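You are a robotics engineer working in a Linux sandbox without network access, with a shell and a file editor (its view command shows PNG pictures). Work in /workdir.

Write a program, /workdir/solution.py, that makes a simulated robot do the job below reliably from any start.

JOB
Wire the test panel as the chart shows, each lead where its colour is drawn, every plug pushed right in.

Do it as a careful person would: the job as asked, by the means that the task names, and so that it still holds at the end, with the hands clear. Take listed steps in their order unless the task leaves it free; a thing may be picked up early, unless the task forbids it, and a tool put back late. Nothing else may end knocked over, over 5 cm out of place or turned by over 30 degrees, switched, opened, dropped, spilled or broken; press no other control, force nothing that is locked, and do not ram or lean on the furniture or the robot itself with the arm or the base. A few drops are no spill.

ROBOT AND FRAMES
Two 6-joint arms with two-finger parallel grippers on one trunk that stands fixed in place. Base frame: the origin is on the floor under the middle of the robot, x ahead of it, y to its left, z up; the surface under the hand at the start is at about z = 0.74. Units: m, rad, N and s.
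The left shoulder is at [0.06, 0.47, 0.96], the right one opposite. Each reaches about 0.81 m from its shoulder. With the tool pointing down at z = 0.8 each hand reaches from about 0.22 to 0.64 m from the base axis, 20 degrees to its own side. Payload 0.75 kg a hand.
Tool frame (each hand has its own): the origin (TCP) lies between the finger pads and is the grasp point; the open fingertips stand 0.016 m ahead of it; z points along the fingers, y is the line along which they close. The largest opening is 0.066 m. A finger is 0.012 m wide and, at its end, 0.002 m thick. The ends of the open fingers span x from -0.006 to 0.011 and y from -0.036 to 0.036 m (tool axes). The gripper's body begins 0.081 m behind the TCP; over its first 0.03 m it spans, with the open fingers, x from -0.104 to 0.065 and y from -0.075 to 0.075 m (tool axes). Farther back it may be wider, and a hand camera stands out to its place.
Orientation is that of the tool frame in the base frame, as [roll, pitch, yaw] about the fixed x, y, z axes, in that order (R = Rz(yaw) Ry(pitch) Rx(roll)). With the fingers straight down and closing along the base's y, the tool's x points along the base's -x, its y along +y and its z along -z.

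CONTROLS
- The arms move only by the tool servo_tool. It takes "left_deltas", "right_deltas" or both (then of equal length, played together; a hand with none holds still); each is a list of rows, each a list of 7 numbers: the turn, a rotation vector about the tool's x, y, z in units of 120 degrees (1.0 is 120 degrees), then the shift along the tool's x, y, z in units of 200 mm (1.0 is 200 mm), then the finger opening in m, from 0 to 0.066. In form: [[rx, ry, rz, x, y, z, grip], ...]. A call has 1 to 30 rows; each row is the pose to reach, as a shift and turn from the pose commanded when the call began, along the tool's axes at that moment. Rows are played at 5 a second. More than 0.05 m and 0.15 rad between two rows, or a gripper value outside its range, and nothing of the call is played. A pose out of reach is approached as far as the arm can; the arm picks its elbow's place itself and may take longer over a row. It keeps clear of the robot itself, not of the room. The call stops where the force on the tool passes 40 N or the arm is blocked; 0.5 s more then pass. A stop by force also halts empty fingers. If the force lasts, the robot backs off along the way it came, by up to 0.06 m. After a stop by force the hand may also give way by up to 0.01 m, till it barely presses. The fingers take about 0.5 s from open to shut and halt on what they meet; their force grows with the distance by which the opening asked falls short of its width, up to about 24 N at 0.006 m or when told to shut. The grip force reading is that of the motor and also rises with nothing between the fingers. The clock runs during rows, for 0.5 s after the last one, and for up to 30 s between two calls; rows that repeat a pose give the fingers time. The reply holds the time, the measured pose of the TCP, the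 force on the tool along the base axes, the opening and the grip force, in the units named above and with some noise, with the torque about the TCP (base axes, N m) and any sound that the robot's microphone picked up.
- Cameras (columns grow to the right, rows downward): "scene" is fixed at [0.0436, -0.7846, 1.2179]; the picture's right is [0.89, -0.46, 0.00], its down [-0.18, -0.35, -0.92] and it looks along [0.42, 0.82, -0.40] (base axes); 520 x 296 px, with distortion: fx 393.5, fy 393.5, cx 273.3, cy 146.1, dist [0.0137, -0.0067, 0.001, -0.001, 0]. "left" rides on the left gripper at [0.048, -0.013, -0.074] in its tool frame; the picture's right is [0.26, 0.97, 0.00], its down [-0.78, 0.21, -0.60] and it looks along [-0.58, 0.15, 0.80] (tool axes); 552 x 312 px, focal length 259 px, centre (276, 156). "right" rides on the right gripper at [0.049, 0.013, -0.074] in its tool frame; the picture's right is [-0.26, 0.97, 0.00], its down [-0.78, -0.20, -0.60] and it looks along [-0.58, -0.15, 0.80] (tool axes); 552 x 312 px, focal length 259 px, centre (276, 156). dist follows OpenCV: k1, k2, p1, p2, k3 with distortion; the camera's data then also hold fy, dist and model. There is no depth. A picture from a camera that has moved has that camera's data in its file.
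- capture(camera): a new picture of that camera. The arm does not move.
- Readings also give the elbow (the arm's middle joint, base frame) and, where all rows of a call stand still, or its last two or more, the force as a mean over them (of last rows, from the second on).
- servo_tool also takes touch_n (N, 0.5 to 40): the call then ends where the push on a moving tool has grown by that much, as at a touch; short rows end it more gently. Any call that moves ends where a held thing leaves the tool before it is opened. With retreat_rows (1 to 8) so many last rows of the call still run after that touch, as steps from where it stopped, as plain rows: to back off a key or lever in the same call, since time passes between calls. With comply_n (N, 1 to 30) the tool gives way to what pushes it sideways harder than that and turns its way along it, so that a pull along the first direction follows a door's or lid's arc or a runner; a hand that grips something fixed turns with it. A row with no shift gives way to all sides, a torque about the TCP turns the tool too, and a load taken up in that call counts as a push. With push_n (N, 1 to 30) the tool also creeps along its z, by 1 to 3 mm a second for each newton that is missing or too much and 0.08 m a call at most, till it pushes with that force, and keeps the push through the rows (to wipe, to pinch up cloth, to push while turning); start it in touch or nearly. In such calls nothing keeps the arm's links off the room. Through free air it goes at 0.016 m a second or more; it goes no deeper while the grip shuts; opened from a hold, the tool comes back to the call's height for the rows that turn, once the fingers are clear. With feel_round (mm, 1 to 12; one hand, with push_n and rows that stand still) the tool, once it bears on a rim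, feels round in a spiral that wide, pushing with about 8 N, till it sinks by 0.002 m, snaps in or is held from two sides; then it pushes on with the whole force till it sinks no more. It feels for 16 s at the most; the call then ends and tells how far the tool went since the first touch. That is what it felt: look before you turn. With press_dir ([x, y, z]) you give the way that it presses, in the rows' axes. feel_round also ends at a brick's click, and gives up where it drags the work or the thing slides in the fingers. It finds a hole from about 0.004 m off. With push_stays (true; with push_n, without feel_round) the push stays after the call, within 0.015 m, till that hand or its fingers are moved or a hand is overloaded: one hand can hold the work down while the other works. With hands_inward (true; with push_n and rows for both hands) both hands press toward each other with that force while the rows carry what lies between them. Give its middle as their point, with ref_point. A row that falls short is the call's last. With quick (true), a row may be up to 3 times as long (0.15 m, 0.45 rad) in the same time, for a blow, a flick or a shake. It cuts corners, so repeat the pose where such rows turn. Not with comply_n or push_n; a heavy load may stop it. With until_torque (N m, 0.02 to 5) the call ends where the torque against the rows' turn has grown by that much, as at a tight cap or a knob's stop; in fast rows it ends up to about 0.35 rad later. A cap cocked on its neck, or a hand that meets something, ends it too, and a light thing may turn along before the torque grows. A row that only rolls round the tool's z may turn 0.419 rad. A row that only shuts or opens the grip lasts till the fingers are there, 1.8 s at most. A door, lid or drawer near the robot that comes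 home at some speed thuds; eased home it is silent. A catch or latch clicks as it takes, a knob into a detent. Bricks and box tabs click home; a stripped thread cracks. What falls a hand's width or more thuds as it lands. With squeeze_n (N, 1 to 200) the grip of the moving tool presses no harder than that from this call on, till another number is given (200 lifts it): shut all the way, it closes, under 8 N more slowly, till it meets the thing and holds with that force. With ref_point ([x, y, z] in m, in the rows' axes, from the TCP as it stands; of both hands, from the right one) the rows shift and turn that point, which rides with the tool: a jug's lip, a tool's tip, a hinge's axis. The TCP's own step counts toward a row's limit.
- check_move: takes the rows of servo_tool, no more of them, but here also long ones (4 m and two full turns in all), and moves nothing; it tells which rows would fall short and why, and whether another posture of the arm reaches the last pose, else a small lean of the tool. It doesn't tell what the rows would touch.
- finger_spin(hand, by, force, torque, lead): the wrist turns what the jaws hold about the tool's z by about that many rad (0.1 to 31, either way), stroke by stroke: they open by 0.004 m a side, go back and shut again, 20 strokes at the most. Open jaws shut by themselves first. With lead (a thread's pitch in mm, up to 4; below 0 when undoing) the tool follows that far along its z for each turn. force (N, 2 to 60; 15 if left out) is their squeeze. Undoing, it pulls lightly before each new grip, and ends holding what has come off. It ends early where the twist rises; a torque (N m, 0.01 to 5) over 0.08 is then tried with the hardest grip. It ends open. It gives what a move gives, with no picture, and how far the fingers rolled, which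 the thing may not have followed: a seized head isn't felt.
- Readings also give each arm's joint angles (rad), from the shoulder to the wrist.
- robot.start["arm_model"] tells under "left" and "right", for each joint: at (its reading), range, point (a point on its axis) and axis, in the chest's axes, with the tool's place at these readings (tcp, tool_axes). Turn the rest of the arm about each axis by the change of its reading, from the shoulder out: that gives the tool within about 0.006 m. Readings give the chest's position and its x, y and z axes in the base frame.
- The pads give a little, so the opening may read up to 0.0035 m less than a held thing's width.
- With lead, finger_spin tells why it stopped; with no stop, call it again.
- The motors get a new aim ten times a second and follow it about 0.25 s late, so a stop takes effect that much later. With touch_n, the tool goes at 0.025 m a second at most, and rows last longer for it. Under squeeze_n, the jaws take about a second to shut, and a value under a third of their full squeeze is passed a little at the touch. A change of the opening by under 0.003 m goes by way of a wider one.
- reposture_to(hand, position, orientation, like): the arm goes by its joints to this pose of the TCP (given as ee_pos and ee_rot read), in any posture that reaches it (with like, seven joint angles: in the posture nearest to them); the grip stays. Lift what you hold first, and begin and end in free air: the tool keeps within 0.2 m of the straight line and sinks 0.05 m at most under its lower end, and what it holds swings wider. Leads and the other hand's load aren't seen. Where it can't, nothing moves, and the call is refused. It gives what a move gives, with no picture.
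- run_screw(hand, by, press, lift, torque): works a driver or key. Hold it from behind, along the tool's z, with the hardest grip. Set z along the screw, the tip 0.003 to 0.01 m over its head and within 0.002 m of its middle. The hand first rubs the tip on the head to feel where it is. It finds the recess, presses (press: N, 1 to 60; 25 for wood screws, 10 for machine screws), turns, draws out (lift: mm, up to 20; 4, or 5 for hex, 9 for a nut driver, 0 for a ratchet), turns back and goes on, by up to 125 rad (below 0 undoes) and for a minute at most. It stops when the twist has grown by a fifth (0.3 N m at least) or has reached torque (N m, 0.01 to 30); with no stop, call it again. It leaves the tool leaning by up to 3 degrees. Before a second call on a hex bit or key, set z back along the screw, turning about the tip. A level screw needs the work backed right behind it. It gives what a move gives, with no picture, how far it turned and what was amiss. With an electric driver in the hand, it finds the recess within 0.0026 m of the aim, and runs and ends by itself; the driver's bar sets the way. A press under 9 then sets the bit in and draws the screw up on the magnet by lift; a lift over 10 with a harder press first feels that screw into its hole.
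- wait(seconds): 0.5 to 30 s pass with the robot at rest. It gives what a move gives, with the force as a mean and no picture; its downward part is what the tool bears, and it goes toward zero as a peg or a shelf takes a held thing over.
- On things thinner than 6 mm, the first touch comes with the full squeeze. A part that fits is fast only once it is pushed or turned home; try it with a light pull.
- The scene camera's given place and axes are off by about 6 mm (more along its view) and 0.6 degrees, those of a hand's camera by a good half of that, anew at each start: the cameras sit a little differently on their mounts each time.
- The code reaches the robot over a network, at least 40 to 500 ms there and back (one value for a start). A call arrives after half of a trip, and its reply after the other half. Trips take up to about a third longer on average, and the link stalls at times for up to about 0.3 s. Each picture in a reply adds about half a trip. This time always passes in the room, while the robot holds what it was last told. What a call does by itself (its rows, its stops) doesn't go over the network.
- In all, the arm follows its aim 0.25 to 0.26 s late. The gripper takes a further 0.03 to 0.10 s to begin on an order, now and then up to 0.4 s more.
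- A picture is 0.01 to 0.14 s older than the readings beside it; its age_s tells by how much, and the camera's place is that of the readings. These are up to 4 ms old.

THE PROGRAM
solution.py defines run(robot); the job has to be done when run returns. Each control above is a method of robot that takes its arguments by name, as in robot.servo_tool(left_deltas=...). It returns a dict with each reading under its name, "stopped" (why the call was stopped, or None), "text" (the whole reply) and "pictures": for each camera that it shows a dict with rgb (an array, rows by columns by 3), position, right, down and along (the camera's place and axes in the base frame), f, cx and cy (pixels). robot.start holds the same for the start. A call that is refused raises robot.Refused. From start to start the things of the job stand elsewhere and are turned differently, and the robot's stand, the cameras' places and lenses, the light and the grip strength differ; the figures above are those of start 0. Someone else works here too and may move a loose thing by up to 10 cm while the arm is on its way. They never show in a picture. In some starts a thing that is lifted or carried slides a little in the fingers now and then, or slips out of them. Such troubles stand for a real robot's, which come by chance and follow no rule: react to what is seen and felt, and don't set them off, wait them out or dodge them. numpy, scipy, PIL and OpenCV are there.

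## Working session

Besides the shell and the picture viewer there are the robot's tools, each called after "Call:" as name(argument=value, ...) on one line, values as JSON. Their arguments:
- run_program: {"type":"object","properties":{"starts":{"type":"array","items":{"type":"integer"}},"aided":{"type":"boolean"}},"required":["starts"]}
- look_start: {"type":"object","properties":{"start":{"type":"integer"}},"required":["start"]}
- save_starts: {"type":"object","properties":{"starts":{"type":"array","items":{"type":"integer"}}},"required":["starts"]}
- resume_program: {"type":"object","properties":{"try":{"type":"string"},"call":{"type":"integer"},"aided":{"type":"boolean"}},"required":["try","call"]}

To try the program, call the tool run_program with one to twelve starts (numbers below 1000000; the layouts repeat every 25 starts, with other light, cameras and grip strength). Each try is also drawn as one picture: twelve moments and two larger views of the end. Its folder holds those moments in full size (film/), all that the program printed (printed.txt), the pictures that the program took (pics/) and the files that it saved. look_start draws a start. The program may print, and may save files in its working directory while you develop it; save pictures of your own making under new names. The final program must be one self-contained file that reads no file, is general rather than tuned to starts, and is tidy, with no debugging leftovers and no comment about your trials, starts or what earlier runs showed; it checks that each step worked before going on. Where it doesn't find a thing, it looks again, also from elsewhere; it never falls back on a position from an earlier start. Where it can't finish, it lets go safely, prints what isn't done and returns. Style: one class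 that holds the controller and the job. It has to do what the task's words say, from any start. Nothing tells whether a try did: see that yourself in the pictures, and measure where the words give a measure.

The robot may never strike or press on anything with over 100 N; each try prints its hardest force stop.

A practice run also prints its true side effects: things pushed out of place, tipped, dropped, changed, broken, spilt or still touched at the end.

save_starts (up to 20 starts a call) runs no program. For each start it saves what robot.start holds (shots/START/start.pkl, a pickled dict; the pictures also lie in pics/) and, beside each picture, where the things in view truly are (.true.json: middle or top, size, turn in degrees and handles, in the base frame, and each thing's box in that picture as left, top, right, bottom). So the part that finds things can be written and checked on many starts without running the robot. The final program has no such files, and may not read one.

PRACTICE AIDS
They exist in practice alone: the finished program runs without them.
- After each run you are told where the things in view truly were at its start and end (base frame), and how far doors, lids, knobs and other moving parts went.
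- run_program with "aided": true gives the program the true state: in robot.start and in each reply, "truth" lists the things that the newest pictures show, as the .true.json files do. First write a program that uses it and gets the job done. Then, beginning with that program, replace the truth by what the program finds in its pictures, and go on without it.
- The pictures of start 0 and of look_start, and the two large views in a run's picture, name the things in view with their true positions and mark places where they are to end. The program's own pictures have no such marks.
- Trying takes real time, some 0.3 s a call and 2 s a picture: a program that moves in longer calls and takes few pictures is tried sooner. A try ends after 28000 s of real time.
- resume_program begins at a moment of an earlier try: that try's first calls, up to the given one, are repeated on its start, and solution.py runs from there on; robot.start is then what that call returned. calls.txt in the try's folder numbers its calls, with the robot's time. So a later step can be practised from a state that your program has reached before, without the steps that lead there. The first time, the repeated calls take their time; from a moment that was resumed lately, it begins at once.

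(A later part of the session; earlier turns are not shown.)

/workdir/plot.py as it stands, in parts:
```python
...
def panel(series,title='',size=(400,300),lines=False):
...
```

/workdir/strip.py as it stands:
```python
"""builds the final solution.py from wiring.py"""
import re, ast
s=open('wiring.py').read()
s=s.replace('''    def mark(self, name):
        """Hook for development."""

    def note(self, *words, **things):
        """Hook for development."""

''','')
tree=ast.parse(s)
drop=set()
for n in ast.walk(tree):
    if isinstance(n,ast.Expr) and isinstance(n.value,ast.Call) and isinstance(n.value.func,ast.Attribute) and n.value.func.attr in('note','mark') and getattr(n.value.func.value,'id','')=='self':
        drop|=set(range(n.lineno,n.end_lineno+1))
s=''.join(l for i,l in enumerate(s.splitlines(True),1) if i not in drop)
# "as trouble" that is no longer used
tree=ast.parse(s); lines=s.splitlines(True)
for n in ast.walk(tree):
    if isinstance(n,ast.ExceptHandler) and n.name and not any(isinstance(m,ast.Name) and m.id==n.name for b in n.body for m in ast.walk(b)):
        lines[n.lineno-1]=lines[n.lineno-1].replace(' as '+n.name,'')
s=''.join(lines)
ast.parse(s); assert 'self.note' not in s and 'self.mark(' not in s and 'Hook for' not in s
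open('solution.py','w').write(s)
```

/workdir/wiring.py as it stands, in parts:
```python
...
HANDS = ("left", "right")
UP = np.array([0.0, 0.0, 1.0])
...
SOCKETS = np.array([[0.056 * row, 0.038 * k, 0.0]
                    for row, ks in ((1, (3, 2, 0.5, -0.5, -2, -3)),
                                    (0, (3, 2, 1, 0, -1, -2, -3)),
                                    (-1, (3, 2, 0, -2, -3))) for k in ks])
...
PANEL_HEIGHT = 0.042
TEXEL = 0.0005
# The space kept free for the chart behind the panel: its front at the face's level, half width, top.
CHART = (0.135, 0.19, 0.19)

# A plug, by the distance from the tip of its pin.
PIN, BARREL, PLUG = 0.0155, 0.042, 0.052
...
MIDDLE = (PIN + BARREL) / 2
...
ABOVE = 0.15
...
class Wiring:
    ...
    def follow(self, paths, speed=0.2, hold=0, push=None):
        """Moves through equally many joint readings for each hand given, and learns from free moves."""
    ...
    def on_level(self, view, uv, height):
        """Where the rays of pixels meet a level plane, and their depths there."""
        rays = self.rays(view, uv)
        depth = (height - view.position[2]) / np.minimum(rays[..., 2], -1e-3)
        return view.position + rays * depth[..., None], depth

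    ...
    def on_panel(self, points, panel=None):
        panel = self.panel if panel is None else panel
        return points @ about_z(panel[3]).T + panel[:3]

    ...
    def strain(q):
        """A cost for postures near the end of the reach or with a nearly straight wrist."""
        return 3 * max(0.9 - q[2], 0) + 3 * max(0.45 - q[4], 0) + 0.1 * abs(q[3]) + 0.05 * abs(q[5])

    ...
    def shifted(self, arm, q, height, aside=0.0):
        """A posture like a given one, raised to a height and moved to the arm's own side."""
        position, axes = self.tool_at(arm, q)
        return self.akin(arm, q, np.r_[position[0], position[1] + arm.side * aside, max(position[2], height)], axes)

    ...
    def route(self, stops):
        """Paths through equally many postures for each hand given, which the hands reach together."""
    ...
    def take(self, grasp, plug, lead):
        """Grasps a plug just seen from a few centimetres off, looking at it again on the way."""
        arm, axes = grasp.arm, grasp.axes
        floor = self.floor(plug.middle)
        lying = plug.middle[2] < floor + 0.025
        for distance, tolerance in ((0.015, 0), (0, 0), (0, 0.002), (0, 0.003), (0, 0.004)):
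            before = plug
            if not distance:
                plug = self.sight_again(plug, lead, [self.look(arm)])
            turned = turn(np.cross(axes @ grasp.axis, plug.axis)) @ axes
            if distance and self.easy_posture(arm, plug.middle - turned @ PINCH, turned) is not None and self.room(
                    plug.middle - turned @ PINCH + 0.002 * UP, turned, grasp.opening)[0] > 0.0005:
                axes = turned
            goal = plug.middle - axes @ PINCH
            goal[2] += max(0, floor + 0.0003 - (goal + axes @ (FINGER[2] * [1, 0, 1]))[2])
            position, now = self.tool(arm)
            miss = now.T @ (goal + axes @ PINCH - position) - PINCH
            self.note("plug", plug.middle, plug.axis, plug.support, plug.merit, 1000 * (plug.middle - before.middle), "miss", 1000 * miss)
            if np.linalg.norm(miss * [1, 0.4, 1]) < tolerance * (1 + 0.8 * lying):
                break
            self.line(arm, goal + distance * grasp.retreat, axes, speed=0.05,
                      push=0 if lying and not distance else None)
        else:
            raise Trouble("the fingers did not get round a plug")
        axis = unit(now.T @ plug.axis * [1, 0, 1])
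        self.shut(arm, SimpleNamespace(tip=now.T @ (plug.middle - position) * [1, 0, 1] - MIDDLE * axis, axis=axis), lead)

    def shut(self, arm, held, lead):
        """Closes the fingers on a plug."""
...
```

```bash
cd /workdir && for l in 1345 1368 1399 1645 1713 1822; do sed -n "$((l-1)),$((l+1))p" solution.py; echo ---; done; sed -n 518,545p solution.py; echo ....; sed -n 1610,1660p solution.py; grep -n "0\.8\b" wiring.py
```

```text
            added[number] = 0
            ways.append(np.r_[azimuth, tight[0] + self.strain(low) + abs(outward + 30) / 120 + max(outward, 0) / 40, added])
        return np.array(ways)
---
                 for hand in HANDS for k, number in enumerate(numbers)}
        cost, hands = min((sum(costs[pair] for pair in zip(hands, numbers)) + (hands[0] == hands[1]) * (8 + len(filled)),
                           hands) for hands in product(HANDS, repeat=2))
---
    def cable_room(arm, plug, position, axes):
        """How far the cable of a hanging plug passes the motor, in front or on its inner side; less if it grazes a finger."""
        x, y, z = axes.T @ (plug.cable - position) - PINCH
---
        axis = unit(now.T @ plug.axis * [1, 0, 1])
        self.shut(arm, SimpleNamespace(tip=now.T @ (plug.middle - position) * [1, 0, 1] - MIDDLE * axis, axis=axis), lead)

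---
        other, plugs = self.other(arm), self.on_panel(SOCKETS[list(self.seated)])
        anchors = [self.on_panel(SOCKETS[number]) + (PLUG - PIN) * UP for number in lead.sockets if number in self.seated]
        if other.held:
---
            high[5] = -2.6 if shake else top[5]
            self.follow(self.route({arm.name: [self.shifted(arm, arm.q, self.panel[2] + ABOVE), down, spun, high, top]}))

---
        for numbers, which in sorted(guesses, key=guesses.get)[-40:]:
            mapping = cv2.findHomography(SOCKETS[list(numbers), :2], pixels[list(which)])[0]
            if mapping is not None:
                uv = cv2.perspectiveTransform(SOCKETS[None, :, :2], mapping)[0]
                gaps = np.linalg.norm(uv[:, None] - pixels, axis=2)
                hits = np.where(gaps.min(axis=1) < tolerance)[0]
                if len(set(gaps.argmin(axis=1)[hits])) == len(hits):
                    fits.append((hits, pixels[gaps.argmin(axis=1)[hits]], uv))
        fits.sort(key=lambda fit: -len(fit[0]))
        if not fits or len(fits[0][0]) < 7:
            return None
        numbers, places, uv = fits[0]
        if any(len(other[0]) == len(numbers) and np.abs(other[2] - uv)[numbers].max() > 10
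               for other in fits[1:]):
            return None
        return fits[0]

    def match_rings(self, view):
        """Tells which sockets a picture shows: their numbers and their pixels."""
        rings = self.find_rings(view)
        rays = self.rays(view, rings[:, :2])
        level = view.position[2] + rays[:, 2] * 2 * RING * view.f / rings[:, 2]
        pixels = rings[(rays[:, 2] < -0.2) & (np.abs(level - 0.8) < 0.09), :2]
        match = self.match_layout(self.on_level(view, pixels, 0.8)[0] @ [1, 1j, 0], pixels, 0.3, 1.5)
        return match and match[:2]

    def finger_outline(self, views):
        """Pixels on the edges of the open fingers' ends, each with the edge that it lies on."""
....
                         for way in (-0.01, -0.005, 0, 0.005, 0.01, 0.017, 0.024) for swing in (0.06, 0.2)),
                        key=lambda other: other.merit + 2 * other.support[0])
            if moved.merit > seen.merit - 0.03 and moved.support[0] > seen.support[0] + 0.13:
                seen = moved
        if seen.support[0] > 0.5:
            seen = self.fitted([view], likes[:1], seen.middle, seen.axis, 0.002 * np.eye(3), 0.03 * np.eye(3))
        seen = self.laid_flat([view], likes[:1], seen)
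        if seen.merit < 0.25 or seen.support[0] < 0.22:
            raise Trouble("a plug is not where it was seen")
        return seen

    def take(self, grasp, plug, lead):
        """Grasps a plug just seen from a few centimetres off, looking at it again on the way."""
        arm, axes = grasp.arm, grasp.axes
        floor = self.floor(plug.middle)
        lying = plug.middle[2] < floor + 0.025
        for distance, tolerance in ((0.015, 0), (0, 0), (0, 0.002), (0, 0.003), (0, 0.004)):
            before = plug
            if not distance:
                plug = self.sight_again(plug, lead, [self.look(arm)])
            turned = turn(np.cross(axes @ grasp.axis, plug.axis)) @ axes
            if distance and self.easy_posture(arm, plug.middle - turned @ PINCH, turned) is not None and self.room(
                    plug.middle - turned @ PINCH + 0.002 * UP, turned, grasp.opening)[0] > 0.0005:
                axes = turned
            goal = plug.middle - axes @ PINCH
            goal[2] += max(0, floor + 0.0003 - (goal + axes @ (FINGER[2] * [1, 0, 1]))[2])
            position, now = self.tool(arm)
            miss = now.T @ (goal + axes @ PINCH - position) - PINCH
            if np.linalg.norm(miss * [1, 0.4, 1]) < tolerance * (1 + 0.8 * lying):
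                break
            self.line(arm, goal + distance * grasp.retreat, axes, speed=0.05,
                      push=0 if lying and not distance else None)
        else:
            raise Trouble("the fingers did not get round a plug")
        axis = unit(now.T @ plug.axis * [1, 0, 1])
        self.shut(arm, SimpleNamespace(tip=now.T @ (plug.middle - position) * [1, 0, 1] - MIDDLE * axis, axis=axis), lead)

    def shut(self, arm, held, lead):
        """Closes the fingers on a plug."""
        try:
            self.set_grip(arm, 0.0)
        except Trouble:
            self.set_grip(arm, 0.0)
        arm.held, arm.colour = held, lead.colour
        if not self.holds(arm):
            raise Trouble("the fingers missed a plug")

    def release(self, arm, opening=CLEAR, push=None):
        """Relaxes the arm, to a light push if one is given, and opens the fingers a little."""
        with suppress(Trouble):
            if push:
546:        pixels = rings[(rays[:, 2] < -0.2) & (np.abs(level - 0.8) < 0.09), :2]
547:        match = self.match_layout(self.on_level(view, pixels, 0.8)[0] @ [1, 1j, 0], pixels, 0.3, 1.5)
598:        if np.sqrt(np.mean(fit.fun ** 2)) > 0.8:
671:        drawn = cv2.GaussianBlur(cv2.resize(drawn, (width, height), interpolation=cv2.INTER_AREA), (0, 0), 0.8)
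840:            np.r_[self.on_level(view, uv, 0.8)[0].mean(axis=0), 0]).x
966:        for softness in (3.0, 2.0, 1.5, 1.0, 0.8, 0.6, 0.6):
1031:            small = cv2.GaussianBlur(small, (0, 0), 0.8)
1609:        if fits[-1].merit < 0.8 and doubt:
1656:            if np.linalg.norm(miss * [1, 0.4, 1]) < tolerance * (1 + 0.8 * lying):
1753:                cost = (self.strain(q) + np.interp(axis[2], [-0.5, -0.2, 0, 0.8, 0.9], [4, 0, 0, 1.2, 4]) + 5 * faint
```

```bash
cd /workdir && sed -n 469,518p solution.py; echo ...; sed -n 545,600p solution.py; echo ...; sed -n 795,912p solution.py
```

```text
    # ---------------------------------------------------------------------- panel

    def on_panel(self, points, panel=None):
        panel = self.panel if panel is None else panel
        return points @ about_z(panel[3]).T + panel[:3]

    def floor(self, point):
        """The height of the panel's face or of the mat under a point."""
        local = (point - self.panel[:3]) @ about_z(self.panel[3])
        return self.panel[2] - (0 if (np.abs(local[:2]) < FACE).all() else PANEL_HEIGHT)

    def find_rings(self, view):
        """Centres and long diameters of dark ellipses on a light ground."""
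        grey = cv2.resize(view.grey, None, fx=2, fy=2, interpolation=cv2.INTER_CUBIC)
        shade = grey / (cv2.morphologyEx(grey, cv2.MORPH_CLOSE, np.ones((75, 75), np.uint8)) + 5)
        rings = []
        for level in (0.6, 0.45, 0.75):
            outlines, tree = cv2.findContours((shade < level).astype(np.uint8),
                                              cv2.RETR_CCOMP, cv2.CHAIN_APPROX_NONE)
            for outline, links in zip(outlines, tree[0] if outlines else []):
                if links[3] >= 0 or len(outline) < 24:
                    continue
                (u, v), (short, long), _ = cv2.fitEllipse(outline)
                ring = np.array([u / 2 - 0.25, v / 2 - 0.25, long / 2])
                if 6 < short and long < min(100, 3.5 * short) \
                        and abs(cv2.contourArea(outline) / (np.pi * short * long / 4) - 1) < 0.035 \
                        and all(np.linalg.norm(ring[:2] - other[:2]) > 3 for other in rings):
                    rings.append(ring)
        return np.array(rings).reshape(-1, 3)

    @staticmethod
    def match_layout(flat, pixels, slack, tolerance):
        """Matches spots to the sockets: their numbers, their pixels and the mapping, or None.

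        flat holds the spots as complex numbers, roughly to the panel's scale and turn.
        """
        layout = SOCKETS @ [1, 1j, 0]
        pairs = np.array([(a, b) for a in range(len(layout)) for b in range(len(layout))
                          if 0 < abs(layout[a] - layout[b]) < 0.08])
        guesses = {}
        for i, j in zip(*np.triu_indices(len(flat), 1)):
            factor = (flat[j] - flat[i]) / (layout[pairs[:, 1]] - layout[pairs[:, 0]])
            likely = (np.abs(np.log(np.abs(factor))) < slack) & (np.abs(np.angle(factor)) < 0.9)
            for k, a in zip(factor[likely], pairs[likely, 0]):
                gaps = np.abs((flat[i] + k * (layout - layout[a]))[:, None] - flat)
                hits = np.where(gaps.min(axis=1) < 0.011 * abs(k))[0]
                if len(hits) >= 6:
                    guesses[tuple(hits), tuple(gaps.argmin(axis=1)[hits])] = len(hits)
        fits = []
        for numbers, which in sorted(guesses, key=guesses.get)[-40:]:
...
        """Pixels on the edges of the open fingers' ends, each with the edge that it lies on."""
        light = np.percentile([view.grey for view in views], 80, axis=0).astype(np.float32)
        light = cv2.GaussianBlur(np.minimum(light, 170), (0, 0), 0.7)
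        local = self.hand_view(views[0])
        edges = [(FINGER[a] * [1, side, 1], FINGER[a + 1] * [1, side, 1], side)
                 for side in (-1, 1) for a in range(3)]
        shares = (np.linspace(0.45, 0.92, 8), np.linspace(0.25, 0.75, 5), np.linspace(0.08, 0.55, 8))
        points = np.array([a + s * (b - a) for k, (a, b, _) in enumerate(edges) for s in shares[k % 3]])
        along = np.array([self.project(local, b) - self.project(local, a)
                          for k, (a, b, _) in enumerate(edges) for _ in shares[k % 3]])
        normals = unit(along[:, ::-1] * [1, -1]) * -np.sign(points[:, 1:2])
        grid = np.arange(-0.012, 0.0121, 0.001)
        shifts = np.array(np.meshgrid(grid, grid[6:-6], grid)).reshape(3, -1).T
        uv = self.project(local, points - shifts[:, None])
        contrast = (sample(light, uv + 2 * normals) - sample(light, uv - 2 * normals)).mean(axis=1)
        uv = uv[contrast.argmax()]
        steps = np.arange(-5, 5.01, 0.25)
        slope = np.gradient(sample(light, uv[:, None] + steps[:, None] * normals[:, None]), axis=1)
        weights = np.maximum(slope - 0.5 * slope.max(axis=1, keepdims=True), 0) + 1e-9
        places = uv + normals * (weights @ steps / weights.sum(axis=1))[:, None]
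        return points, normals, places

    def calibrate(self, views):
        """Fits the panel's place and both arms' errors to the sockets and fingers seen."""
        outlines = {hand: self.finger_outline([v for v in views if v.arm.name == hand])
                    for hand in HANDS}
        size = len(CALIBRATION)

        def residuals(x):
            out = []
            for k, hand in enumerate(HANDS):
                arm, calibration = self.arms[hand], x[4 + k * size:4 + (k + 1) * size]
                for view in views:
                    if view.arm is arm and view.rings:
                        view.position, view.axes = self.camera_at(arm, view.q, calibration)
                        uv = self.project(view, self.on_panel(SOCKETS[view.rings[0]], x[:4]))
                        out.append((uv - view.rings[1]).ravel() * 3 / np.sqrt(len(uv)))
                points, normals, places = outlines[hand]
                local = self.hand_view(next(v for v in views if v.arm is arm))
                local.position, local.axes = self.camera_mount(arm, calibration)
                out.append(((self.project(local, points) - places) * normals).sum(axis=1) * 0.7)
                out.append(calibration / CALIBRATION)
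            return np.concatenate(out)

        fit = least_squares(residuals, np.r_[self.panel, np.zeros(2 * size)], loss="soft_l1",
                            x_scale=np.r_[[0.01] * 4, CALIBRATION, CALIBRATION], max_nfev=30)
        if np.sqrt(np.mean(fit.fun ** 2)) > 0.8:
            raise Trouble("the pictures of the panel do not agree")
        self.panel = fit.x[:4]
        for k, hand in enumerate(HANDS):
            part = slice(4 + k * size, 4 + (k + 1) * size)
            self.arms[hand].calibration = fit.x[part].copy()
            self.arms[hand].spread = 4 * np.linalg.inv(fit.jac[:, part].T @ fit.jac[:, part])
        for view in views:
            view.position, view.axes = self.camera_at(view.arm, view.q)
            if view.rings:
...
            self.swing(arm, q)
        else:
            self.travel({arm.name: q})

    def look_from(self, arm, position, axes):
        """Takes a picture from a pose, or from the nearest one toward the shoulder in reach."""
        inward = unit((arm.shoulder - position) * [1, 1, 0])
        while not self.postures(arm, position, axes) and position @ inward < arm.shoulder @ inward:
            position = position + 0.01 * inward
        self.swing(arm, self.posture(arm, position, axes, EASY))
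        return self.look(arm)

    def survey(self):
        """Finds the panel, calibrates both arms on it and maps its print."""
        views, self.texture = [], None

        def glance(arm, position, axes):
            view = self.look_from(arm, position, axes)
            view.rings = self.match_rings(view)
            views.append(view)
            return view

        left, right = self.arms["left"], self.arms["right"]
        self.park(right)
        for x, y in ((0.36, 0.05), (0.40, 0.12), (0.32, -0.03), (0.30, 0.15), (0.26, 0.05)):
            view = glance(left, np.array([x, y, 0.98]), leaning(-45, 0))
            if view.rings:
                break
        else:
            raise Trouble("the panel was not found")
        numbers, uv = view.rings
        self.panel = least_squares(
            lambda x: (self.project(view, self.on_panel(SOCKETS[numbers], x)) - uv).ravel(),
            np.r_[self.on_level(view, uv, 0.8)[0].mean(axis=0), 0]).x
        for arm in (left, right):
            for azimuth, tilt, up, offset in ((10, 15, False, (-0.12, 0.02, 0.14)),
                                              (45, 5, False, (-0.06, 0.07, 0.14)),
                                              (75, 15, False, (-0.02, 0.12, 0.13)),
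                                              (100, 20, True, (-0.01, 0.0, 0.16)),
                                              (90, 45, True, (0.01, 0.07, 0.15))):
                glance(arm, self.panel[:3] + np.array(offset) * [1, arm.side, 1],
                       leaning(-arm.side * azimuth, tilt, up))
            self.park(arm)
        self.calibrate(views)
        self.chart = self.panel
        self.learn_white(views)
        self.learn_texture([view for view in views if view.rings])

    # ---------------------------------------------------------------------- chart

    def learn_white(self, views):
        """Takes each camera's colour cast from the panel's white face."""
        points = self.on_panel(self.face_points()[::8, ::8])
        for arm in self.arms.values():
            pixels = []
            for view in views:
                if view.arm is arm:
                    uv = self.project(view, points)
                    pixels.append(sample(view.rgb, uv)[self.inside(view, uv)])
            pixels = np.vstack(pixels)
            pixels = pixels[(pixels.min(axis=1) > 130) & (pixels.max(axis=1) < 245)]
            arm.white = np.median(pixels / pixels.mean(axis=1, keepdims=True), axis=0).astype(np.float32)

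    def chart_dots(self, view):
        """The colours drawn on the chart's sockets, for those that a picture shows."""
        tint = view.smooth / view.arm.white
        strong = (np.ptp(tint, axis=2) > 0.2 * tint.max(axis=2) + 10).astype(np.uint8)
        strong = cv2.morphologyEx(strong, cv2.MORPH_OPEN, cv2.getStructuringElement(cv2.MORPH_ELLIPSE, (7, 7)))
        _, _, stats, pixels = cv2.connectedComponentsWithStats(strong)
        pixels = pixels[(stats[:, 2:4].max(axis=1) < 26) & (stats[:, 4] > 0.6 * stats[:, 2] * stats[:, 3])]
        board = about_z(self.panel[3]) @ about_y(-1.1)
        rays = self.rays(view, pixels) @ board
        behind = (self.on_panel(np.array([FACE[0] + 0.05, 0, 0])) - view.position) @ board[:, 2]
        ahead = rays[:, 2] < -0.3
        flat = (rays[ahead] * behind / rays[ahead, 2:]) @ [1, 1j, 0]
        match = self.match_layout(flat, pixels[ahead], 0.7, 2.0)
        if not match or len(match[0]) < 9:
            return {}
        covered = cv2.dilate(self.finger_mask(view).astype(np.float32), np.ones((9, 9)))
        around = np.array([(u, v) for u in (-1.5, 0, 1.5) for v in (-1.5, 0, 1.5)])
        paper = np.percentile(sample(view.grey, match[1][:, None] + 8 * around), 85)
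        return {number: np.median(sample(view.rgb, uv + around), axis=0) / view.arm.white * 230 / paper
                for number, uv in enumerate(match[2])
                if self.inside(view, uv, 6) and sample(covered, uv) == 0}

    def read_chart(self):
        """Reads from the chart which two sockets each colour joins."""
        seen = {}
        for hand, azimuth, tilt, offset in (
                ("left", 0, 25, (-0.04, 0.05, 0.18)), ("left", -20, 40, (-0.06, 0.06, 0.17)),
                ("left", -20, 30, (-0.04, 0.12, 0.19)), ("left", -10, 35, (-0.08, 0.0, 0.2)),
                ("right", 20, 40, (-0.06, -0.06, 0.17)), ("right", 0, 25, (-0.04, -0.05, 0.18))):
            arm = self.take_turn(hand)
            view = self.look_from(arm, self.on_panel(np.array(offset)), leaning(azimuth, tilt))
            for number, colour in self.chart_dots(view).items():
                seen.setdefault(number, []).append(colour)
            if len(seen) < len(SOCKETS):
                continue
            colours = {number: np.median(seen[number], axis=0) for number in seen}
            gaps = sorted((np.linalg.norm(colours[a] - colours[b]), a, b)
                          for a in colours for b in colours if a < b)
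            self.leads = []
            for gap, a, b in gaps:
                if gap < 40 and a in colours and b in colours:
                    colour = (colours.pop(a) + colours.pop(b)) / 2
                    self.leads.append(SimpleNamespace(sockets=(a, b), colour=colour.astype(np.float32),
                                                      white=colour.min() > 190, place=None))
            if not colours:
                return
        raise Trouble("the chart could not be read")

    def take_turn(self, hand):
        """Moves the other arm out of this one's way."""
        for arm in self.arms.values():
            if arm.name != hand and arm.side * self.tool(arm)[0][1] < 0.35:
                self.park(arm)
        return self.arms[hand]
```

```bash
cd /workdir && python - <<'EOF'
s=open('wiring.py').read()
def rep(a,b,n=1):
    global s
    assert s.count(a)==n,(a,s.count(a))
    s=s.replace(a,b)
rep("""            ways.append(np.r_[azimuth, tight[0] + self.strain(low) + abs(outward + 30) / 120 + max(outward, 0) / 40, added])
""","""            cost = tight[0] + self.strain(low) + abs(outward + 30) / 120 + max(outward, 0) / 40
            ways.append(np.r_[azimuth, cost, added])
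""")
rep("""        cost, hands = min((sum(costs[pair] for pair in zip(hands, numbers)) + (hands[0] == hands[1]) * (8 + len(filled)),
                           hands) for hands in product(HANDS, repeat=2))
""","""        cost, hands = min((sum(costs[pair] for pair in zip(hands, numbers))
                           + (hands[0] == hands[1]) * (8 + len(filled)), hands) for hands in product(HANDS, repeat=2))
""")
rep('''"""How far the cable of a hanging plug passes the motor, in front or on its inner side; less if it grazes a finger."""''',
    '''"""How far a hanging plug's cable passes the motor, in front or inside; less if it grazes a finger."""''')
rep("""        self.shut(arm, SimpleNamespace(tip=now.T @ (plug.middle - position) * [1, 0, 1] - MIDDLE * axis, axis=axis), lead)
""","""        tip = now.T @ (plug.middle - position) * [1, 0, 1] - MIDDLE * axis
        self.shut(arm, SimpleNamespace(tip=tip, axis=axis), lead)
""")
rep("""        anchors = [self.on_panel(SOCKETS[number]) + (PLUG - PIN) * UP for number in lead.sockets if number in self.seated]
""","""        anchors = [self.on_panel(SOCKETS[number]) + (PLUG - PIN) * UP
                   for number in lead.sockets if number in self.seated]
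""")
rep("""            self.follow(self.route({arm.name: [self.shifted(arm, arm.q, self.panel[2] + ABOVE), down, spun, high, top]}))
""","""            raised = self.shifted(arm, arm.q, self.panel[2] + ABOVE)
            self.follow(self.route({arm.name: [raised, down, spun, high, top]}))
""")
rep("numbers, places, uv = fits[0]","numbers, _, uv = fits[0]")
rep("""            before = plug
            if not distance:""","""            if not distance:""")
rep(""" plug.merit, 1000 * (plug.middle - before.middle), "miss",""",""" plug.merit, "miss",""")
rep("np.abs(level - 0.8) < 0.09","np.abs(level - LEVEL) < 0.09")
rep("self.on_level(view, pixels, 0.8)","self.on_level(view, pixels, LEVEL)")
rep("self.on_level(view, uv, 0.8)","self.on_level(view, uv, LEVEL)")
rep("""TEXEL = 0.0005
""","""TEXEL = 0.0005
# The face's rough height over the floor, until it has been measured.
LEVEL = 0.8
""")
open('wiring.py','w').write(s)
EOF
python strip.py && python lint.py && grep -n "ways.append(np.r_\[azimuth, cost" -B28 solution.py | grep -n "cost\|def " ; grep -n "raised" solution.py; sed -n 1010,1248p solution.py
```

```text
attrs stored never read set()
fields never read {None}
2:1321-    def placed(held, position, axes):
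7:1326-    def over(self, held, number, azimuth, height):
12:1331-    def ways_in(self, arm, held, number):
13:1332-        """The ways to put a held plug into a socket: azimuth, cost, and added cost of a plug in each socket."""
28:1347-            cost = tight[0] + self.strain(low) + abs(outward + 30) / 120 + max(outward, 0) / 40
29:1348:            ways.append(np.r_[azimuth, cost, added])
1492:        """A posture like a given one, raised to a height and moved to the arm's own side."""
1826:            raised = self.shifted(arm, arm.q, self.panel[2] + ABOVE)
1827:            self.follow(self.route({arm.name: [raised, down, spun, high, top]}))
    @staticmethod
    def find_bars(view, like):
        """Short bars of a colour: strength, pixel, angle and width of each, the strongest first."""
        bars = []
        for width in (9, 12, 16, 21, 28):
            small, tone = (cv2.resize(image, None, fx=8 / width, fy=8 / width, interpolation=cv2.INTER_AREA)
                           for image in (view.smooth, like))
            tone = cv2.blur(tone, (5, 5))
            rows, columns = np.nonzero(tone > 0.35)
            if not len(rows):
                continue
            small = cv2.GaussianBlur(small, (0, 0), 0.8)
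            spots = np.c_[columns, rows].astype(np.float32)
            angles = np.arange(12) * np.pi / 12
            strength = []
            for angle in angles:
                along, across = np.array([[np.cos(angle), np.sin(angle)], [-np.sin(angle), np.cos(angle)]])
                offsets = np.array([-3.5, 0, 3.5])[:, None, None] * along + np.array([-6, -2, 2, 6])[:, None] * across
                c = sample(small, spots[:, None, None] + offsets)
                gaps = c[:, :, [0, 0, 3, 3]] - c[:, :, [1, 2, 1, 2]]
                edge = np.sqrt(np.einsum("ijkl,ijkl->ijk", gaps, gaps).min(axis=2))
                strength.append((edge / (edge + 30)).mean(axis=1))
            merit = np.zeros(tone.shape, np.float32)
            merit[rows, columns] = np.max(strength, axis=0) * tone[rows, columns]
            peaks = ((merit == cv2.dilate(merit, np.ones((7, 7)))) & (merit > 0.12))[rows, columns]
            bars += [(merit[rows[k], columns[k]], (spots[k] + 0.5) * width / 8 - 0.5,
                      angles[np.argmax([row[k] for row in strength])], width) for k in np.nonzero(peaks)[0]]
        return sorted(bars, key=lambda bar: -bar[0])

    def plug_merit(self, views, likes, middle, axis, unseen=0.15):
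        """How well pictures bear out plugs of a colour, one number for each picture."""
        merits = []
        for view, like in zip(views, likes):
            aside = unit(np.cross(axis, view.position - middle))
            spots = np.array([(s, side) for s in (-0.009, 0, 0.009) for side in (-0.003, 0.003)]
                             + [(s - MIDDLE, 0) for s in (0.046, 0.05, 0.055, 0.004, 0.008, 0.011)])
            points = middle[:, None] + spots[:, :1] * axis[:, None] + spots[:, 1:] * aside[:, None]
            tone = sample(like, self.project(view, points))
            merit = tone[:, :6].mean(axis=1) * (self.outline_score(view, middle - MIDDLE * axis, axis)
                                                + 0.2 * (tone[:, 6:9] - tone[:, 9:]).mean(axis=1))
            merits.append(np.where(self.hidden(view, points[:, :6]).mean(axis=1) > 0.4, unseen, merit))
        return np.array(merits)

    def open_ground(self, lead, points):
        """Which places a lead's loose plug may have: not sunk, high up, on the chart or at a seated plug."""
        local = (points - self.panel[:3]) @ about_z(self.panel[3])
        ahead, aside, _ = ((points - self.chart[:3]) @ about_z(self.chart[3])).T
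        low = np.where((np.abs(local[:, :2]) < FACE).all(axis=1), -0.003, -PANEL_HEIGHT - 0.014)
        free = (local[:, 2] > low) & (local[:, 2] < 0.08) & (ahead < np.where(np.abs(aside) < 0.25, 0.165, 0.25))
        for number, other in self.seated.items():
            away = np.linalg.norm(local - SOCKETS[number] - (MIDDLE - PIN) * UP, axis=1)
            free &= away > (0.024 if other is lead else 0.009)
        return free

    def find_plugs(self, views, lead):
        """Finds a lead's loose plugs in pictures from different places."""
        likes = [self.likeness(view, lead, False) * (view.fingers == 0) for view in views]
        floor = self.panel[2] - PANEL_HEIGHT
        guesses = []
        for view, like in zip(views, likes):
            count = 0
            for _, uv, angle, width in self.find_bars(view, like):
                ray = self.rays(view, uv)
                middles = view.position + ray * (2 * RADIUS * view.f / width * np.arange(0.7, 1.5, 0.015))[:, None]
                middles = middles[self.open_ground(lead, middles)]
                if not len(middles):
                    continue
                tones = sum(np.where(self.hidden(v, middles), 0.4, sample(tone, self.project(v, middles)))
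                            for v, tone in zip(views, likes)) - 0.2 * np.abs(middles[:, 2] - floor - RADIUS)
                middles = middles[np.argsort(-tones)[:12]]
                along = self.rays(view, uv + [np.cos(angle), np.sin(angle)]) - ray
                along = unit(along - unit(ray) * (along @ unit(ray)))
                swings = np.radians(np.r_[-60:61:20, 120:241:20])[:, None]
                axes = np.cos(swings) * along + np.sin(swings) * unit(ray)
                axes = axes[axes[:, 2] > -0.5]
                middles, axes = np.repeat(middles, len(axes), axis=0), np.tile(axes, (len(middles), 1))
                merits = self.plug_merit(views, likes, middles, axes).mean(axis=0)
                guesses.append((merits.max(), middles[merits.argmax()], axes[merits.argmax()]))
                count += 1
                if count == 12:
                    break
        plugs = []
        for _, middle, axis in sorted(guesses, key=lambda guess: -guess[0])[:8]:
            trials = [self.refine_plug(views, likes, middle, way * axis, 0.004, 0.2) for way in (1, -1)]
            plugs.append(max(trials, key=lambda plug: plug.merit))
        found = []
        for plug in sorted(plugs, key=lambda plug: -plug.merit):
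            if self.open_ground(lead, np.array([plug.middle, plug.middle + 0.005 * UP])).any() \
                    and all(np.linalg.norm(plug.middle - other.middle) > 0.011 for other in found):
                found.append(plug)
        return found

    def refine_plug(self, views, likes, middle, axis, shift, swing):
        """Searches round a guessed plug, then fits it to the edges; one picture alone hardly changes its distance."""
        random, sight = np.random.default_rng(0), unit(middle - views[0].position)
        scope = shift * (np.eye(3) - 0.85 * np.outer(sight, sight) * (len(views) == 1))
        for scale in (0.5, 0.25):
            steps = scale * random.normal(size=(2, 120, 3)) * (np.arange(120) > 0)[:, None]
            middles, axes = middle + steps[0] @ scope, unit(axis + steps[1] * swing)
            best = self.plug_merit(views, likes, middles, axes).mean(axis=0).argmax()
            middle, axis = middles[best], axes[best]
        return self.fitted(views, likes, middle, axis, scope, swing * np.eye(3))

    def fitted(self, views, likes, middle, axis, shift, swing):
        """A guessed plug fitted to the pictures that show it, with its merit; shift and swing are 3 x 3 spreads."""
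        showing = [view for view in views if not self.hidden(view, middle)] or views
        plug = self.fit_plug(showing, middle - MIDDLE * axis, axis, block_diag(shift @ shift, swing @ swing))
        plug.merits = self.plug_merit(views, likes, plug.middle[None], plug.axis[None])[:, 0]
        plug.merit = plug.merits.mean()
        return plug

    def laid_flat(self, views, likes, plug):
        """Lays a plug that was seen close to the mat or the face flat, unless the pictures speak against that."""
        floor = self.floor(plug.middle)
        rise = floor + RADIUS - plug.middle[2]
        if not -0.014 < rise < 0.03:
            return plug
        sight = unit(plug.middle - views[plug.merits.argmax()].position)
        axis = unit(plug.axis - sight * plug.axis[2] / sight[2])
        flat = max((self.fitted(views, likes, plug.middle + sight * rise / sight[2] + slide * axis, axis,
                                np.diag([0.002, 0.002, 0.0002]), np.diag([0.04, 0.04, 0.002]))
                    for slide in (0, -0.002, 0.002, -0.005, 0.005)),
                   key=lambda other: other.merit + other.support.mean())
        sunk = max(floor + 0.001 - plug.middle[2] + 0.025 * abs(plug.axis[2]), 0)
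        return flat if flat.merit > plug.merit - (0.2 if abs(rise) < 0.003 else 0.05) - 50 * sunk else plug

    def trace_cable(self, views, lead, place):
        """The course of a cable that hangs down toward a place."""
        grid = np.arange(-0.08, 0.0801, 0.002)
        points = place + np.stack(np.meshgrid(np.arange(0.15, -0.03, -0.005), grid, grid, indexing="ij")[::-1], axis=-1)
        merits = []
        for view in views:
            ridge = np.linalg.norm(view.smooth - cv2.medianBlur(view.smooth.astype(np.uint8), 21), axis=2)
            ridge = cv2.GaussianBlur(ridge / (ridge + 25) * (0.1 + self.likeness(view, lead)), (0, 0), 1.3)
            uv = self.project(view, points)
            merits.append(sample(np.where(view.fingers > 0, np.float32(0.15), ridge), uv) * self.inside(view, uv))
        merits = np.mean(merits, axis=0) + np.min(merits, axis=0)
        steps = np.array(list(product(range(-2, 3), repeat=2)))
        total, choices = merits[0], []
        for merit in merits[1:]:
            padded = np.pad(total, 2, constant_values=-9)
            ways = np.array([padded[2 + a:len(grid) + 2 + a, 2 + b:len(grid) + 2 + b] - 0.05 * (a * a + b * b)
                             for a, b in steps])
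            choices.append(ways.argmax(axis=0))
            total = ways.max(axis=0) + merit
        cells = [np.unravel_index(total.argmax(), total.shape)]
        for choice in choices[::-1]:
            cells.insert(0, tuple(cells[0] + steps[choice[cells[0]]]))
        return np.array([level[cell] for level, cell in zip(points, cells)])

    def find_hanging(self, views, lead, place):
        """Finds the plug at the end of a hanging cable, and where the cable passes 0.1 m above it."""
        course = self.trace_cable(views, lead, place)
        likes = [self.likeness(view, lead) * (view.fingers == 0) for view in views]
        axes = np.array([UP] + [about_z(azimuth) @ about_y(tilt) @ UP for tilt in (0.3, 0.6, 0.9, 1.2)
                                for azimuth in np.arange(12) * np.pi / 6])
        rears = course[course[:, 2] < place[2] + 0.08]
        middles, axes = (rears[:, None] - (PLUG - MIDDLE) * axes).reshape(-1, 3), np.tile(axes, (len(rears), 1))
        merits = self.plug_merit(views, likes, middles, axes).mean(axis=0) + 0.1 * axes[:, 2]
        plugs = [self.refine_plug(views, likes, middles[(merits * (axes[:, 2] == 1)).argmax()], UP, 0.005, 0.08)]
        for _ in range(4):
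            best = merits.argmax()
            plugs.append(self.refine_plug(views, likes, middles[best], axes[best], 0.005, 0.25))
            merits[np.linalg.norm(middles - middles[best], axis=1) < 0.008] = 0
        plug = max(plugs, key=lambda plug: plug.merit + 2 * plug.support.mean() - 0.5 * np.arccos(plug.axis[2]))
        plug.cable = course[np.abs(course[:, 2] - plug.middle[2] - 0.123).argmin()]
        return plug

    def views_of(self, target, hand=None):
        """Yields pictures of a place, each from a direction unlike those before."""
        arm = self.take_turn(hand or ("left" if target[1] > 0 else "right"))
        arm.grip = OPEN
        offset, mounting = self.camera_mount(arm)
        options, sights = [], []
        for azimuth in range(-120, 121, 20):
            for tilt in (-30, -15, 0, 15):
                axes = leaning(azimuth, tilt)
                sight = axes @ mounting @ unit(np.array([0, -0.12, 1]))
                distance = max(0.23, (self.panel[2] + 0.165 - target[2]) / -sight[2])
                position = target - distance * sight - axes @ offset
                q = self.easy_posture(arm, position, axes)
                if q is not None and self.room(position, axes, OPEN)[0] > 0.02:
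                    behind = self.behind_panel(target - distance * sight, target - 0.01 * UP)
                    cost = 4 * distance + 2 * behind + 0.3 * self.strain(q)
                    options.append(SimpleNamespace(q=q, sight=sight, cost=cost))
        while options:
            best = min(options, key=lambda option: option.cost + 0.25 * np.abs(option.q - arm.q).max() + sum(
                4 * max(0.5 - np.linalg.norm(option.sight - sight), 0) for sight in sights))
            options = [option for option in options if option is not best]
            sights.append(best.sight)
            self.travel({arm.name: best.q})
            yield self.look(arm)

    def stations(self):
        """Places on the mat round the panel, the likeliest for a plug first."""
        spots = [(-0.15, 0), (-0.12, 0.22), (0.06, 0.22), (0.06, -0.22), (-0.12, -0.22),
                 (0, 0.07), (0, -0.07), (-0.15, 0.11), (-0.15, -0.11), (-0.03, 0.33), (-0.03, -0.33)]
        heights = [0 if (np.abs(spot) < FACE).all() else -PANEL_HEIGHT for spot in spots]
        return list(self.on_panel(np.c_[spots, heights] + RADIUS * UP))

    def take_stock(self):
        """Notes roughly where each lead lies."""
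        merits = {lead.sockets: 0.3 for lead in self.leads}
        for station in self.stations()[:5]:
            views = list(islice(self.views_of(station), 2))
            for lead in self.leads:
                plugs = self.find_plugs(views, lead) if views else []
                if plugs and plugs[0].merit > merits[lead.sockets]:
                    merits[lead.sockets], lead.place = plugs[0].merit, plugs[0].middle

    @staticmethod
    def visits(places, place, within):
        return sum(np.linalg.norm(other - place) < within for other in places)

    def locate(self, lead):
        """Finds a lead's loose plugs where they should be, or else anywhere; twice-failed finds are passed over."""
        places = self.stations()
        if lead.place is not None:
            places = [lead.place] + sorted(places, key=lambda place: np.linalg.norm(place - lead.place))
        for place in places:
            views = []
            for view in islice(self.views_of(place), 3 if place is lead.place else 2):
                views.append(view)
                if len(views) < 2:
                    continue
                plugs = self.find_plugs(views, lead)
                plugs = [plug for plug in plugs if plug.support.mean() > 0.3
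                         and self.visits(lead.sightings, plug.middle, 0.015) < 2]
                plugs = [plug for plug in plugs if plug.merit > max(0.4, 0.6 * plugs[0].merit)]
                if plugs:
                    lead.place, likes = plugs[0].middle, [self.likeness(view, lead) for view in views]
                    loose = sum(number not in self.seated for number in lead.sockets)
                    return [self.laid_flat(views, likes, plug) for plug in plugs[:loose]], views
        lead.sightings = []
        raise Trouble("a plug was not found")

    # ------------------------------------------------------------------- planning

    def hand_points(self, opening):
```

```bash
cd /workdir && sed -n 1331,1350p solution.py; sed -n 2128,2292p solution.py; diff dev/wiring_049.py wiring.py; grep -n "open(\|pickle\|truth\|np.load\|imread\|imwrite" solution.py; cp solution.py dev/solution_050.py
```

```text
    def ways_in(self, arm, held, number):
        """The ways to put a held plug into a socket: azimuth, cost, and added cost of a plug in each socket."""
        ways, others = [np.r_[0, BARRED, np.zeros(len(SOCKETS))]], (SOCKETS - SOCKETS[number])[:, :2]
        usable = USABLE[0] < self.angle_of(held) < USABLE[1] and abs((PINCH - held.tip) @ held.axis - 0.031) < 0.011
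        for azimuth in range(-120, 121, 5) if usable else ():
            position, axes = self.over(held, number, azimuth, -PIN)
            low = self.easy_posture(arm, position - 0.008 * UP, axes)
            if low is None or self.easy_posture(arm, position + 0.05 * UP, axes) is None:
                continue
            solid, gaps, crowding = self.obstacles(position + 0.002 * UP, axes, CLEAR)
            tight = np.interp(np.r_[solid, gaps], [-0.0041, -0.004, 0.002], [BARRED, 1.2, 0])
            sight = ((axes @ (arm.mount[0] - held.tip)) @ about_z(self.panel[3]))[:2]
            aside = np.linalg.norm(others - np.clip(others @ sight / (sight @ sight), 0, 1)[:, None] * sight, axis=1)
            outward = azimuth * arm.side
            added = tight[1:] + 0.6 * crowding + 3 * np.clip(1 - aside / 0.03, 0, 1)
            added[number] = 0
            cost = tight[0] + self.strain(low) + abs(outward + 30) / 120 + max(outward, 0) / 40
            ways.append(np.r_[azimuth, cost, added])
        return np.array(ways)

            self.draw_out(arm, number)
        lead.awkward = arm.held
        raise Trouble("a plug did not go into its socket")

    # ------------------------------------------------------------------------ job

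    def advance(self, lead):
        """Does the next step toward connecting a lead."""
        done = [number for number in lead.sockets if number in self.seated]
        holders = [arm for arm in self.arms.values() if self.holds(arm)]
        jobs = {arm.name: [number for number in self.duties(arm, lead) if arm.held is not lead.awkward
                           and self.way_in(arm, arm.held, number)[0] < BARRED] for arm in holders}
        unfit = [arm.name for arm in holders if self.duties(arm, lead) and not jobs[arm.name]]
        if done and not holders and (lead.searches >= 3 or any(map(self.proud, done))):
            lead.searches = 0
            self.unplug(lead, max(done, key=self.proud))
        elif not holders:
            lead.searches += bool(done)
            self.pick_up(lead)
        elif not done and (len(holders) < 2 or unfit):
            holder = next((arm for arm in holders if arm.name not in unfit[:1]), holders[0])
            self.hang(holder, lead.mishaps > 0)
            self.take_hanging(holder, lead)
        elif any(jobs.values()):
            number, hand = max(((number, hand) for hand in jobs for number in jobs[hand]),
                               key=lambda job: SOCKETS[job[0], 0])
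            self.insert(self.arms[hand], lead, number)
        else:
            self.lay_down(holders[0], lead)

    def recover(self):
        """Draws the hands clear; one that a cable keeps stopping lets go of its plug."""
        for arm in self.arms.values():
            with suppress(Trouble):
                tangled = arm.stops > 2 or self.other(arm).stops > 4
                if (tangled or not self.holds(arm)) and arm.grip != CLEAR:
                    self.set_grip(arm, CLEAR)
                    arm.held = None
                position, axes = self.tool(arm)
                height = position[2] - self.panel[2]
                if height < 0.06 or not arm.held:
                    way = UP if arm.held else 0.4 * UP * (height < 0.06) - axes[:, 2]
                    self.line(arm, position + 0.045 * unit(way), push=0)
                if height < ABOVE and (arm.stops or not arm.held):
                    self.withdraw(arm, 0 if arm.held else 0.06)

    def connected(self, lead):
        return all(number in self.seated and not self.proud(number) for number in lead.sockets)

    def connect(self, lead):
        """Seats both plugs of a lead, taking up the work again after a mishap."""
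        if self.connected(lead):
            return
        self.share_out(lead, self.seated, self.all_ways(lead.sockets))
        lead.mishaps, lead.searches, lead.awkward, lead.sightings, lead.rests = 0, 0, None, [], []
        for _ in range(30):
            if self.connected(lead) or lead.mishaps > 8:
                return
            try:
                self.advance(lead)
                for arm in self.arms.values():
                    arm.stops = 0
            except (Trouble, ValueError):
                lead.mishaps += 1
                self.recover()

    def put_down(self, lead):
        """Lays down what the hands still hold of a lead, and opens them."""
        for arm in self.arms.values():
            if self.holds(arm):
                with suppress(Trouble, ValueError):
                    self.lay_down(arm, lead)
        for arm in self.arms.values():
            if arm.grip < CLEAR:
                self.set_grip(arm, CLEAR)
                arm.held = None

    def bareness(self, view, number):
        """How well a picture shows the panel's print where a plug in a socket would hide it, up to 1."""
        socket = self.on_panel(SOCKETS[number])
        aside = unit(np.cross(UP, view.position - socket))
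        points = socket + 0.001 * np.array([rise * UP + step * aside for rise in range(22) for step in range(-4, 5)])
        if self.hidden(view, points + 0.0002 * UP).any():
            return 0
        uv = self.project(view, points)
        local = (self.on_level(view, uv, self.panel[2])[0] - self.panel[:3]) @ about_z(self.panel[3])
        drawn = sample(cv2.GaussianBlur(self.texture, (0, 0), 1.5), ((local[:, :2] + FACE) / TEXEL)[:, ::-1])
        return np.corrcoef(drawn, sample(view.smooth, uv).min(axis=1))[0, 1]

    def presence(self, views, number):
        """How well each of the pictures that show its place bears out the plug in a socket."""
        views = [view for view in views if view.fixed]
        merits = self.plug_merit(views, [self.likeness(view, self.seated[number]) for view in views],
                                 self.on_panel(SOCKETS[[number]]) + (MIDDLE - PIN) * UP, UP[None], np.nan)
        return merits[~np.isnan(merits)]

    def look_over(self):
        """Takes pictures of the panel, and more of each socket whose plug is not plain to see."""
        views = [view for side in (1, -1)
                 for view in islice(self.views_of(self.on_panel(np.array([0, 0.06 * side, 0]))), 2)]
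        for number in sorted(self.seated, key=lambda number: SOCKETS[number, 1]):
            more = islice(self.views_of(self.on_panel(SOCKETS[number])), 3)
            while self.presence(views, number).max(initial=0) < 0.25 and (view := next(more, None)):
                views.append(view)
        return [view for view in views if view.fixed]

    def inspect(self):
        """Strikes out the plugs that are not in their sockets, more readily if some were heard to pop out."""
        views = self.look_over()
        merits = {number: self.presence(views, number) for number in self.seated}
        seen = sorted((merit.max(), number) for number, merit in merits.items() if len(merit))
        for rank, (merit, number) in enumerate(seen):
            suspect = rank < self.pops
            bareness = max(self.bareness(view, number) for view in views)
            doubt = sum(self.stand_off(view, number, 0.016 if self.pops else 0.005) for view in views)
            self.doubts[number] = doubt + (0 if self.pops else self.doubts[number])
            if (merit < 0.4 and bareness > (0.88 if suspect else 0.96)
                    or merit < (0.25 if suspect else 0.06) and len(merits[number]) > 2):
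                del self.seated[number]
        self.pops = 0

    def prepare(self):
        """Finds the panel, reads the chart, looks where the leads lie and plans their order."""
        for remaining in (2, 1, 0):
            try:
                self.survey()
                self.read_chart()
                self.take_stock()
                return self.plan()
            except Trouble:
                if not remaining:
                    raise

    def wire(self):
        """Connects the leads, and again those that an inspection finds wanting."""
        for _ in range(3):
            for lead in self.leads:
                self.connect(lead)
                self.put_down(lead)
            self.inspect()
            if all(map(self.connected, self.leads)):
                return

    def work(self):
        """Does the whole job, takes the hands away and tells what is not done."""
        try:
            self.prepare()
            self.wire()
        except Trouble as trouble:
            print(f"Gave up: {trouble}.")
        for arm in self.arms.values():
            try:
                self.set_grip(arm, max(arm.grip, CLEAR))
                self.park(arm)
            except Trouble as trouble:
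                print(f"The {arm.name} hand is not parked: {trouble}.")
        wanting = [number for number in range(len(SOCKETS))
                   if number not in self.seated or self.doubts[number] >= DOUBT]
        print(f"Not done: sockets {wanting} (counted from the far left) have no plug pushed right in." if wanting
              else "All leads are plugged in as the chart shows.")


def run(robot):
    Wiring(robot).work()
28a29,30
> # The face's rough height over the floor, until it has been measured.
> LEVEL = 0.8
535c537
<         numbers, places, uv = fits[0]
---
>         numbers, _, uv = fits[0]
546,547c548,549
<         pixels = rings[(rays[:, 2] < -0.2) & (np.abs(level - 0.8) < 0.09), :2]
<         match = self.match_layout(self.on_level(view, pixels, 0.8)[0] @ [1, 1j, 0], pixels, 0.3, 1.5)
---
>         pixels = rings[(rays[:, 2] < -0.2) & (np.abs(level - LEVEL) < 0.09), :2]
>         match = self.match_layout(self.on_level(view, pixels, LEVEL)[0] @ [1, 1j, 0], pixels, 0.3, 1.5)
840c842
<             np.r_[self.on_level(view, uv, 0.8)[0].mean(axis=0), 0]).x
---
>             np.r_[self.on_level(view, uv, LEVEL)[0].mean(axis=0), 0]).x
1360c1362,1363
<             ways.append(np.r_[azimuth, tight[0] + self.strain(low) + abs(outward + 30) / 120 + max(outward, 0) / 40, added])
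---
>             cost = tight[0] + self.strain(low) + abs(outward + 30) / 120 + max(outward, 0) / 40
>             ways.append(np.r_[azimuth, cost, added])
1383,1384c1386,1387
<         cost, hands = min((sum(costs[pair] for pair in zip(hands, numbers)) + (hands[0] == hands[1]) * (8 + len(filled)),
<                            hands) for hands in product(HANDS, repeat=2))
---
>         cost, hands = min((sum(costs[pair] for pair in zip(hands, numbers))
>                            + (hands[0] == hands[1]) * (8 + len(filled)), hands) for hands in product(HANDS, repeat=2))
1414c1417
<         """How far the cable of a hanging plug passes the motor, in front or on its inner side; less if it grazes a finger."""
---
>         """How far a hanging plug's cable passes the motor, in front or inside; less if it grazes a finger."""
1644d1646
<             before = plug
1655c1657
<             self.note("plug", plug.middle, plug.axis, plug.support, plug.merit, 1000 * (plug.middle - before.middle), "miss", 1000 * miss)
---
>             self.note("plug", plug.middle, plug.axis, plug.support, plug.merit, "miss", 1000 * miss)
1663c1665,1666
<         self.shut(arm, SimpleNamespace(tip=now.T @ (plug.middle - position) * [1, 0, 1] - MIDDLE * axis, axis=axis), lead)
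---
>         tip = now.T @ (plug.middle - position) * [1, 0, 1] - MIDDLE * axis
>         self.shut(arm, SimpleNamespace(tip=tip, axis=axis), lead)
1733c1736,1737
<         anchors = [self.on_panel(SOCKETS[number]) + (PLUG - PIN) * UP for number in lead.sockets if number in self.seated]
---
>         anchors = [self.on_panel(SOCKETS[number]) + (PLUG - PIN) * UP
>                    for number in lead.sockets if number in self.seated]
1843c1847,1848
<             self.follow(self.route({arm.name: [self.shifted(arm, arm.q, self.panel[2] + ABOVE), down, spun, high, top]}))
---
>             raised = self.shifted(arm, arm.q, self.panel[2] + ABOVE)
>             self.follow(self.route({arm.name: [raised, down, spun, high, top]}))
2235,2236c2240,2241
<             try:
<                 if self.holds(arm):
---
>             if self.holds(arm):
>                 with suppress(Trouble, ValueError):
2238,2239d2242
<             except Trouble as trouble:
<                 self.note(trouble)
```

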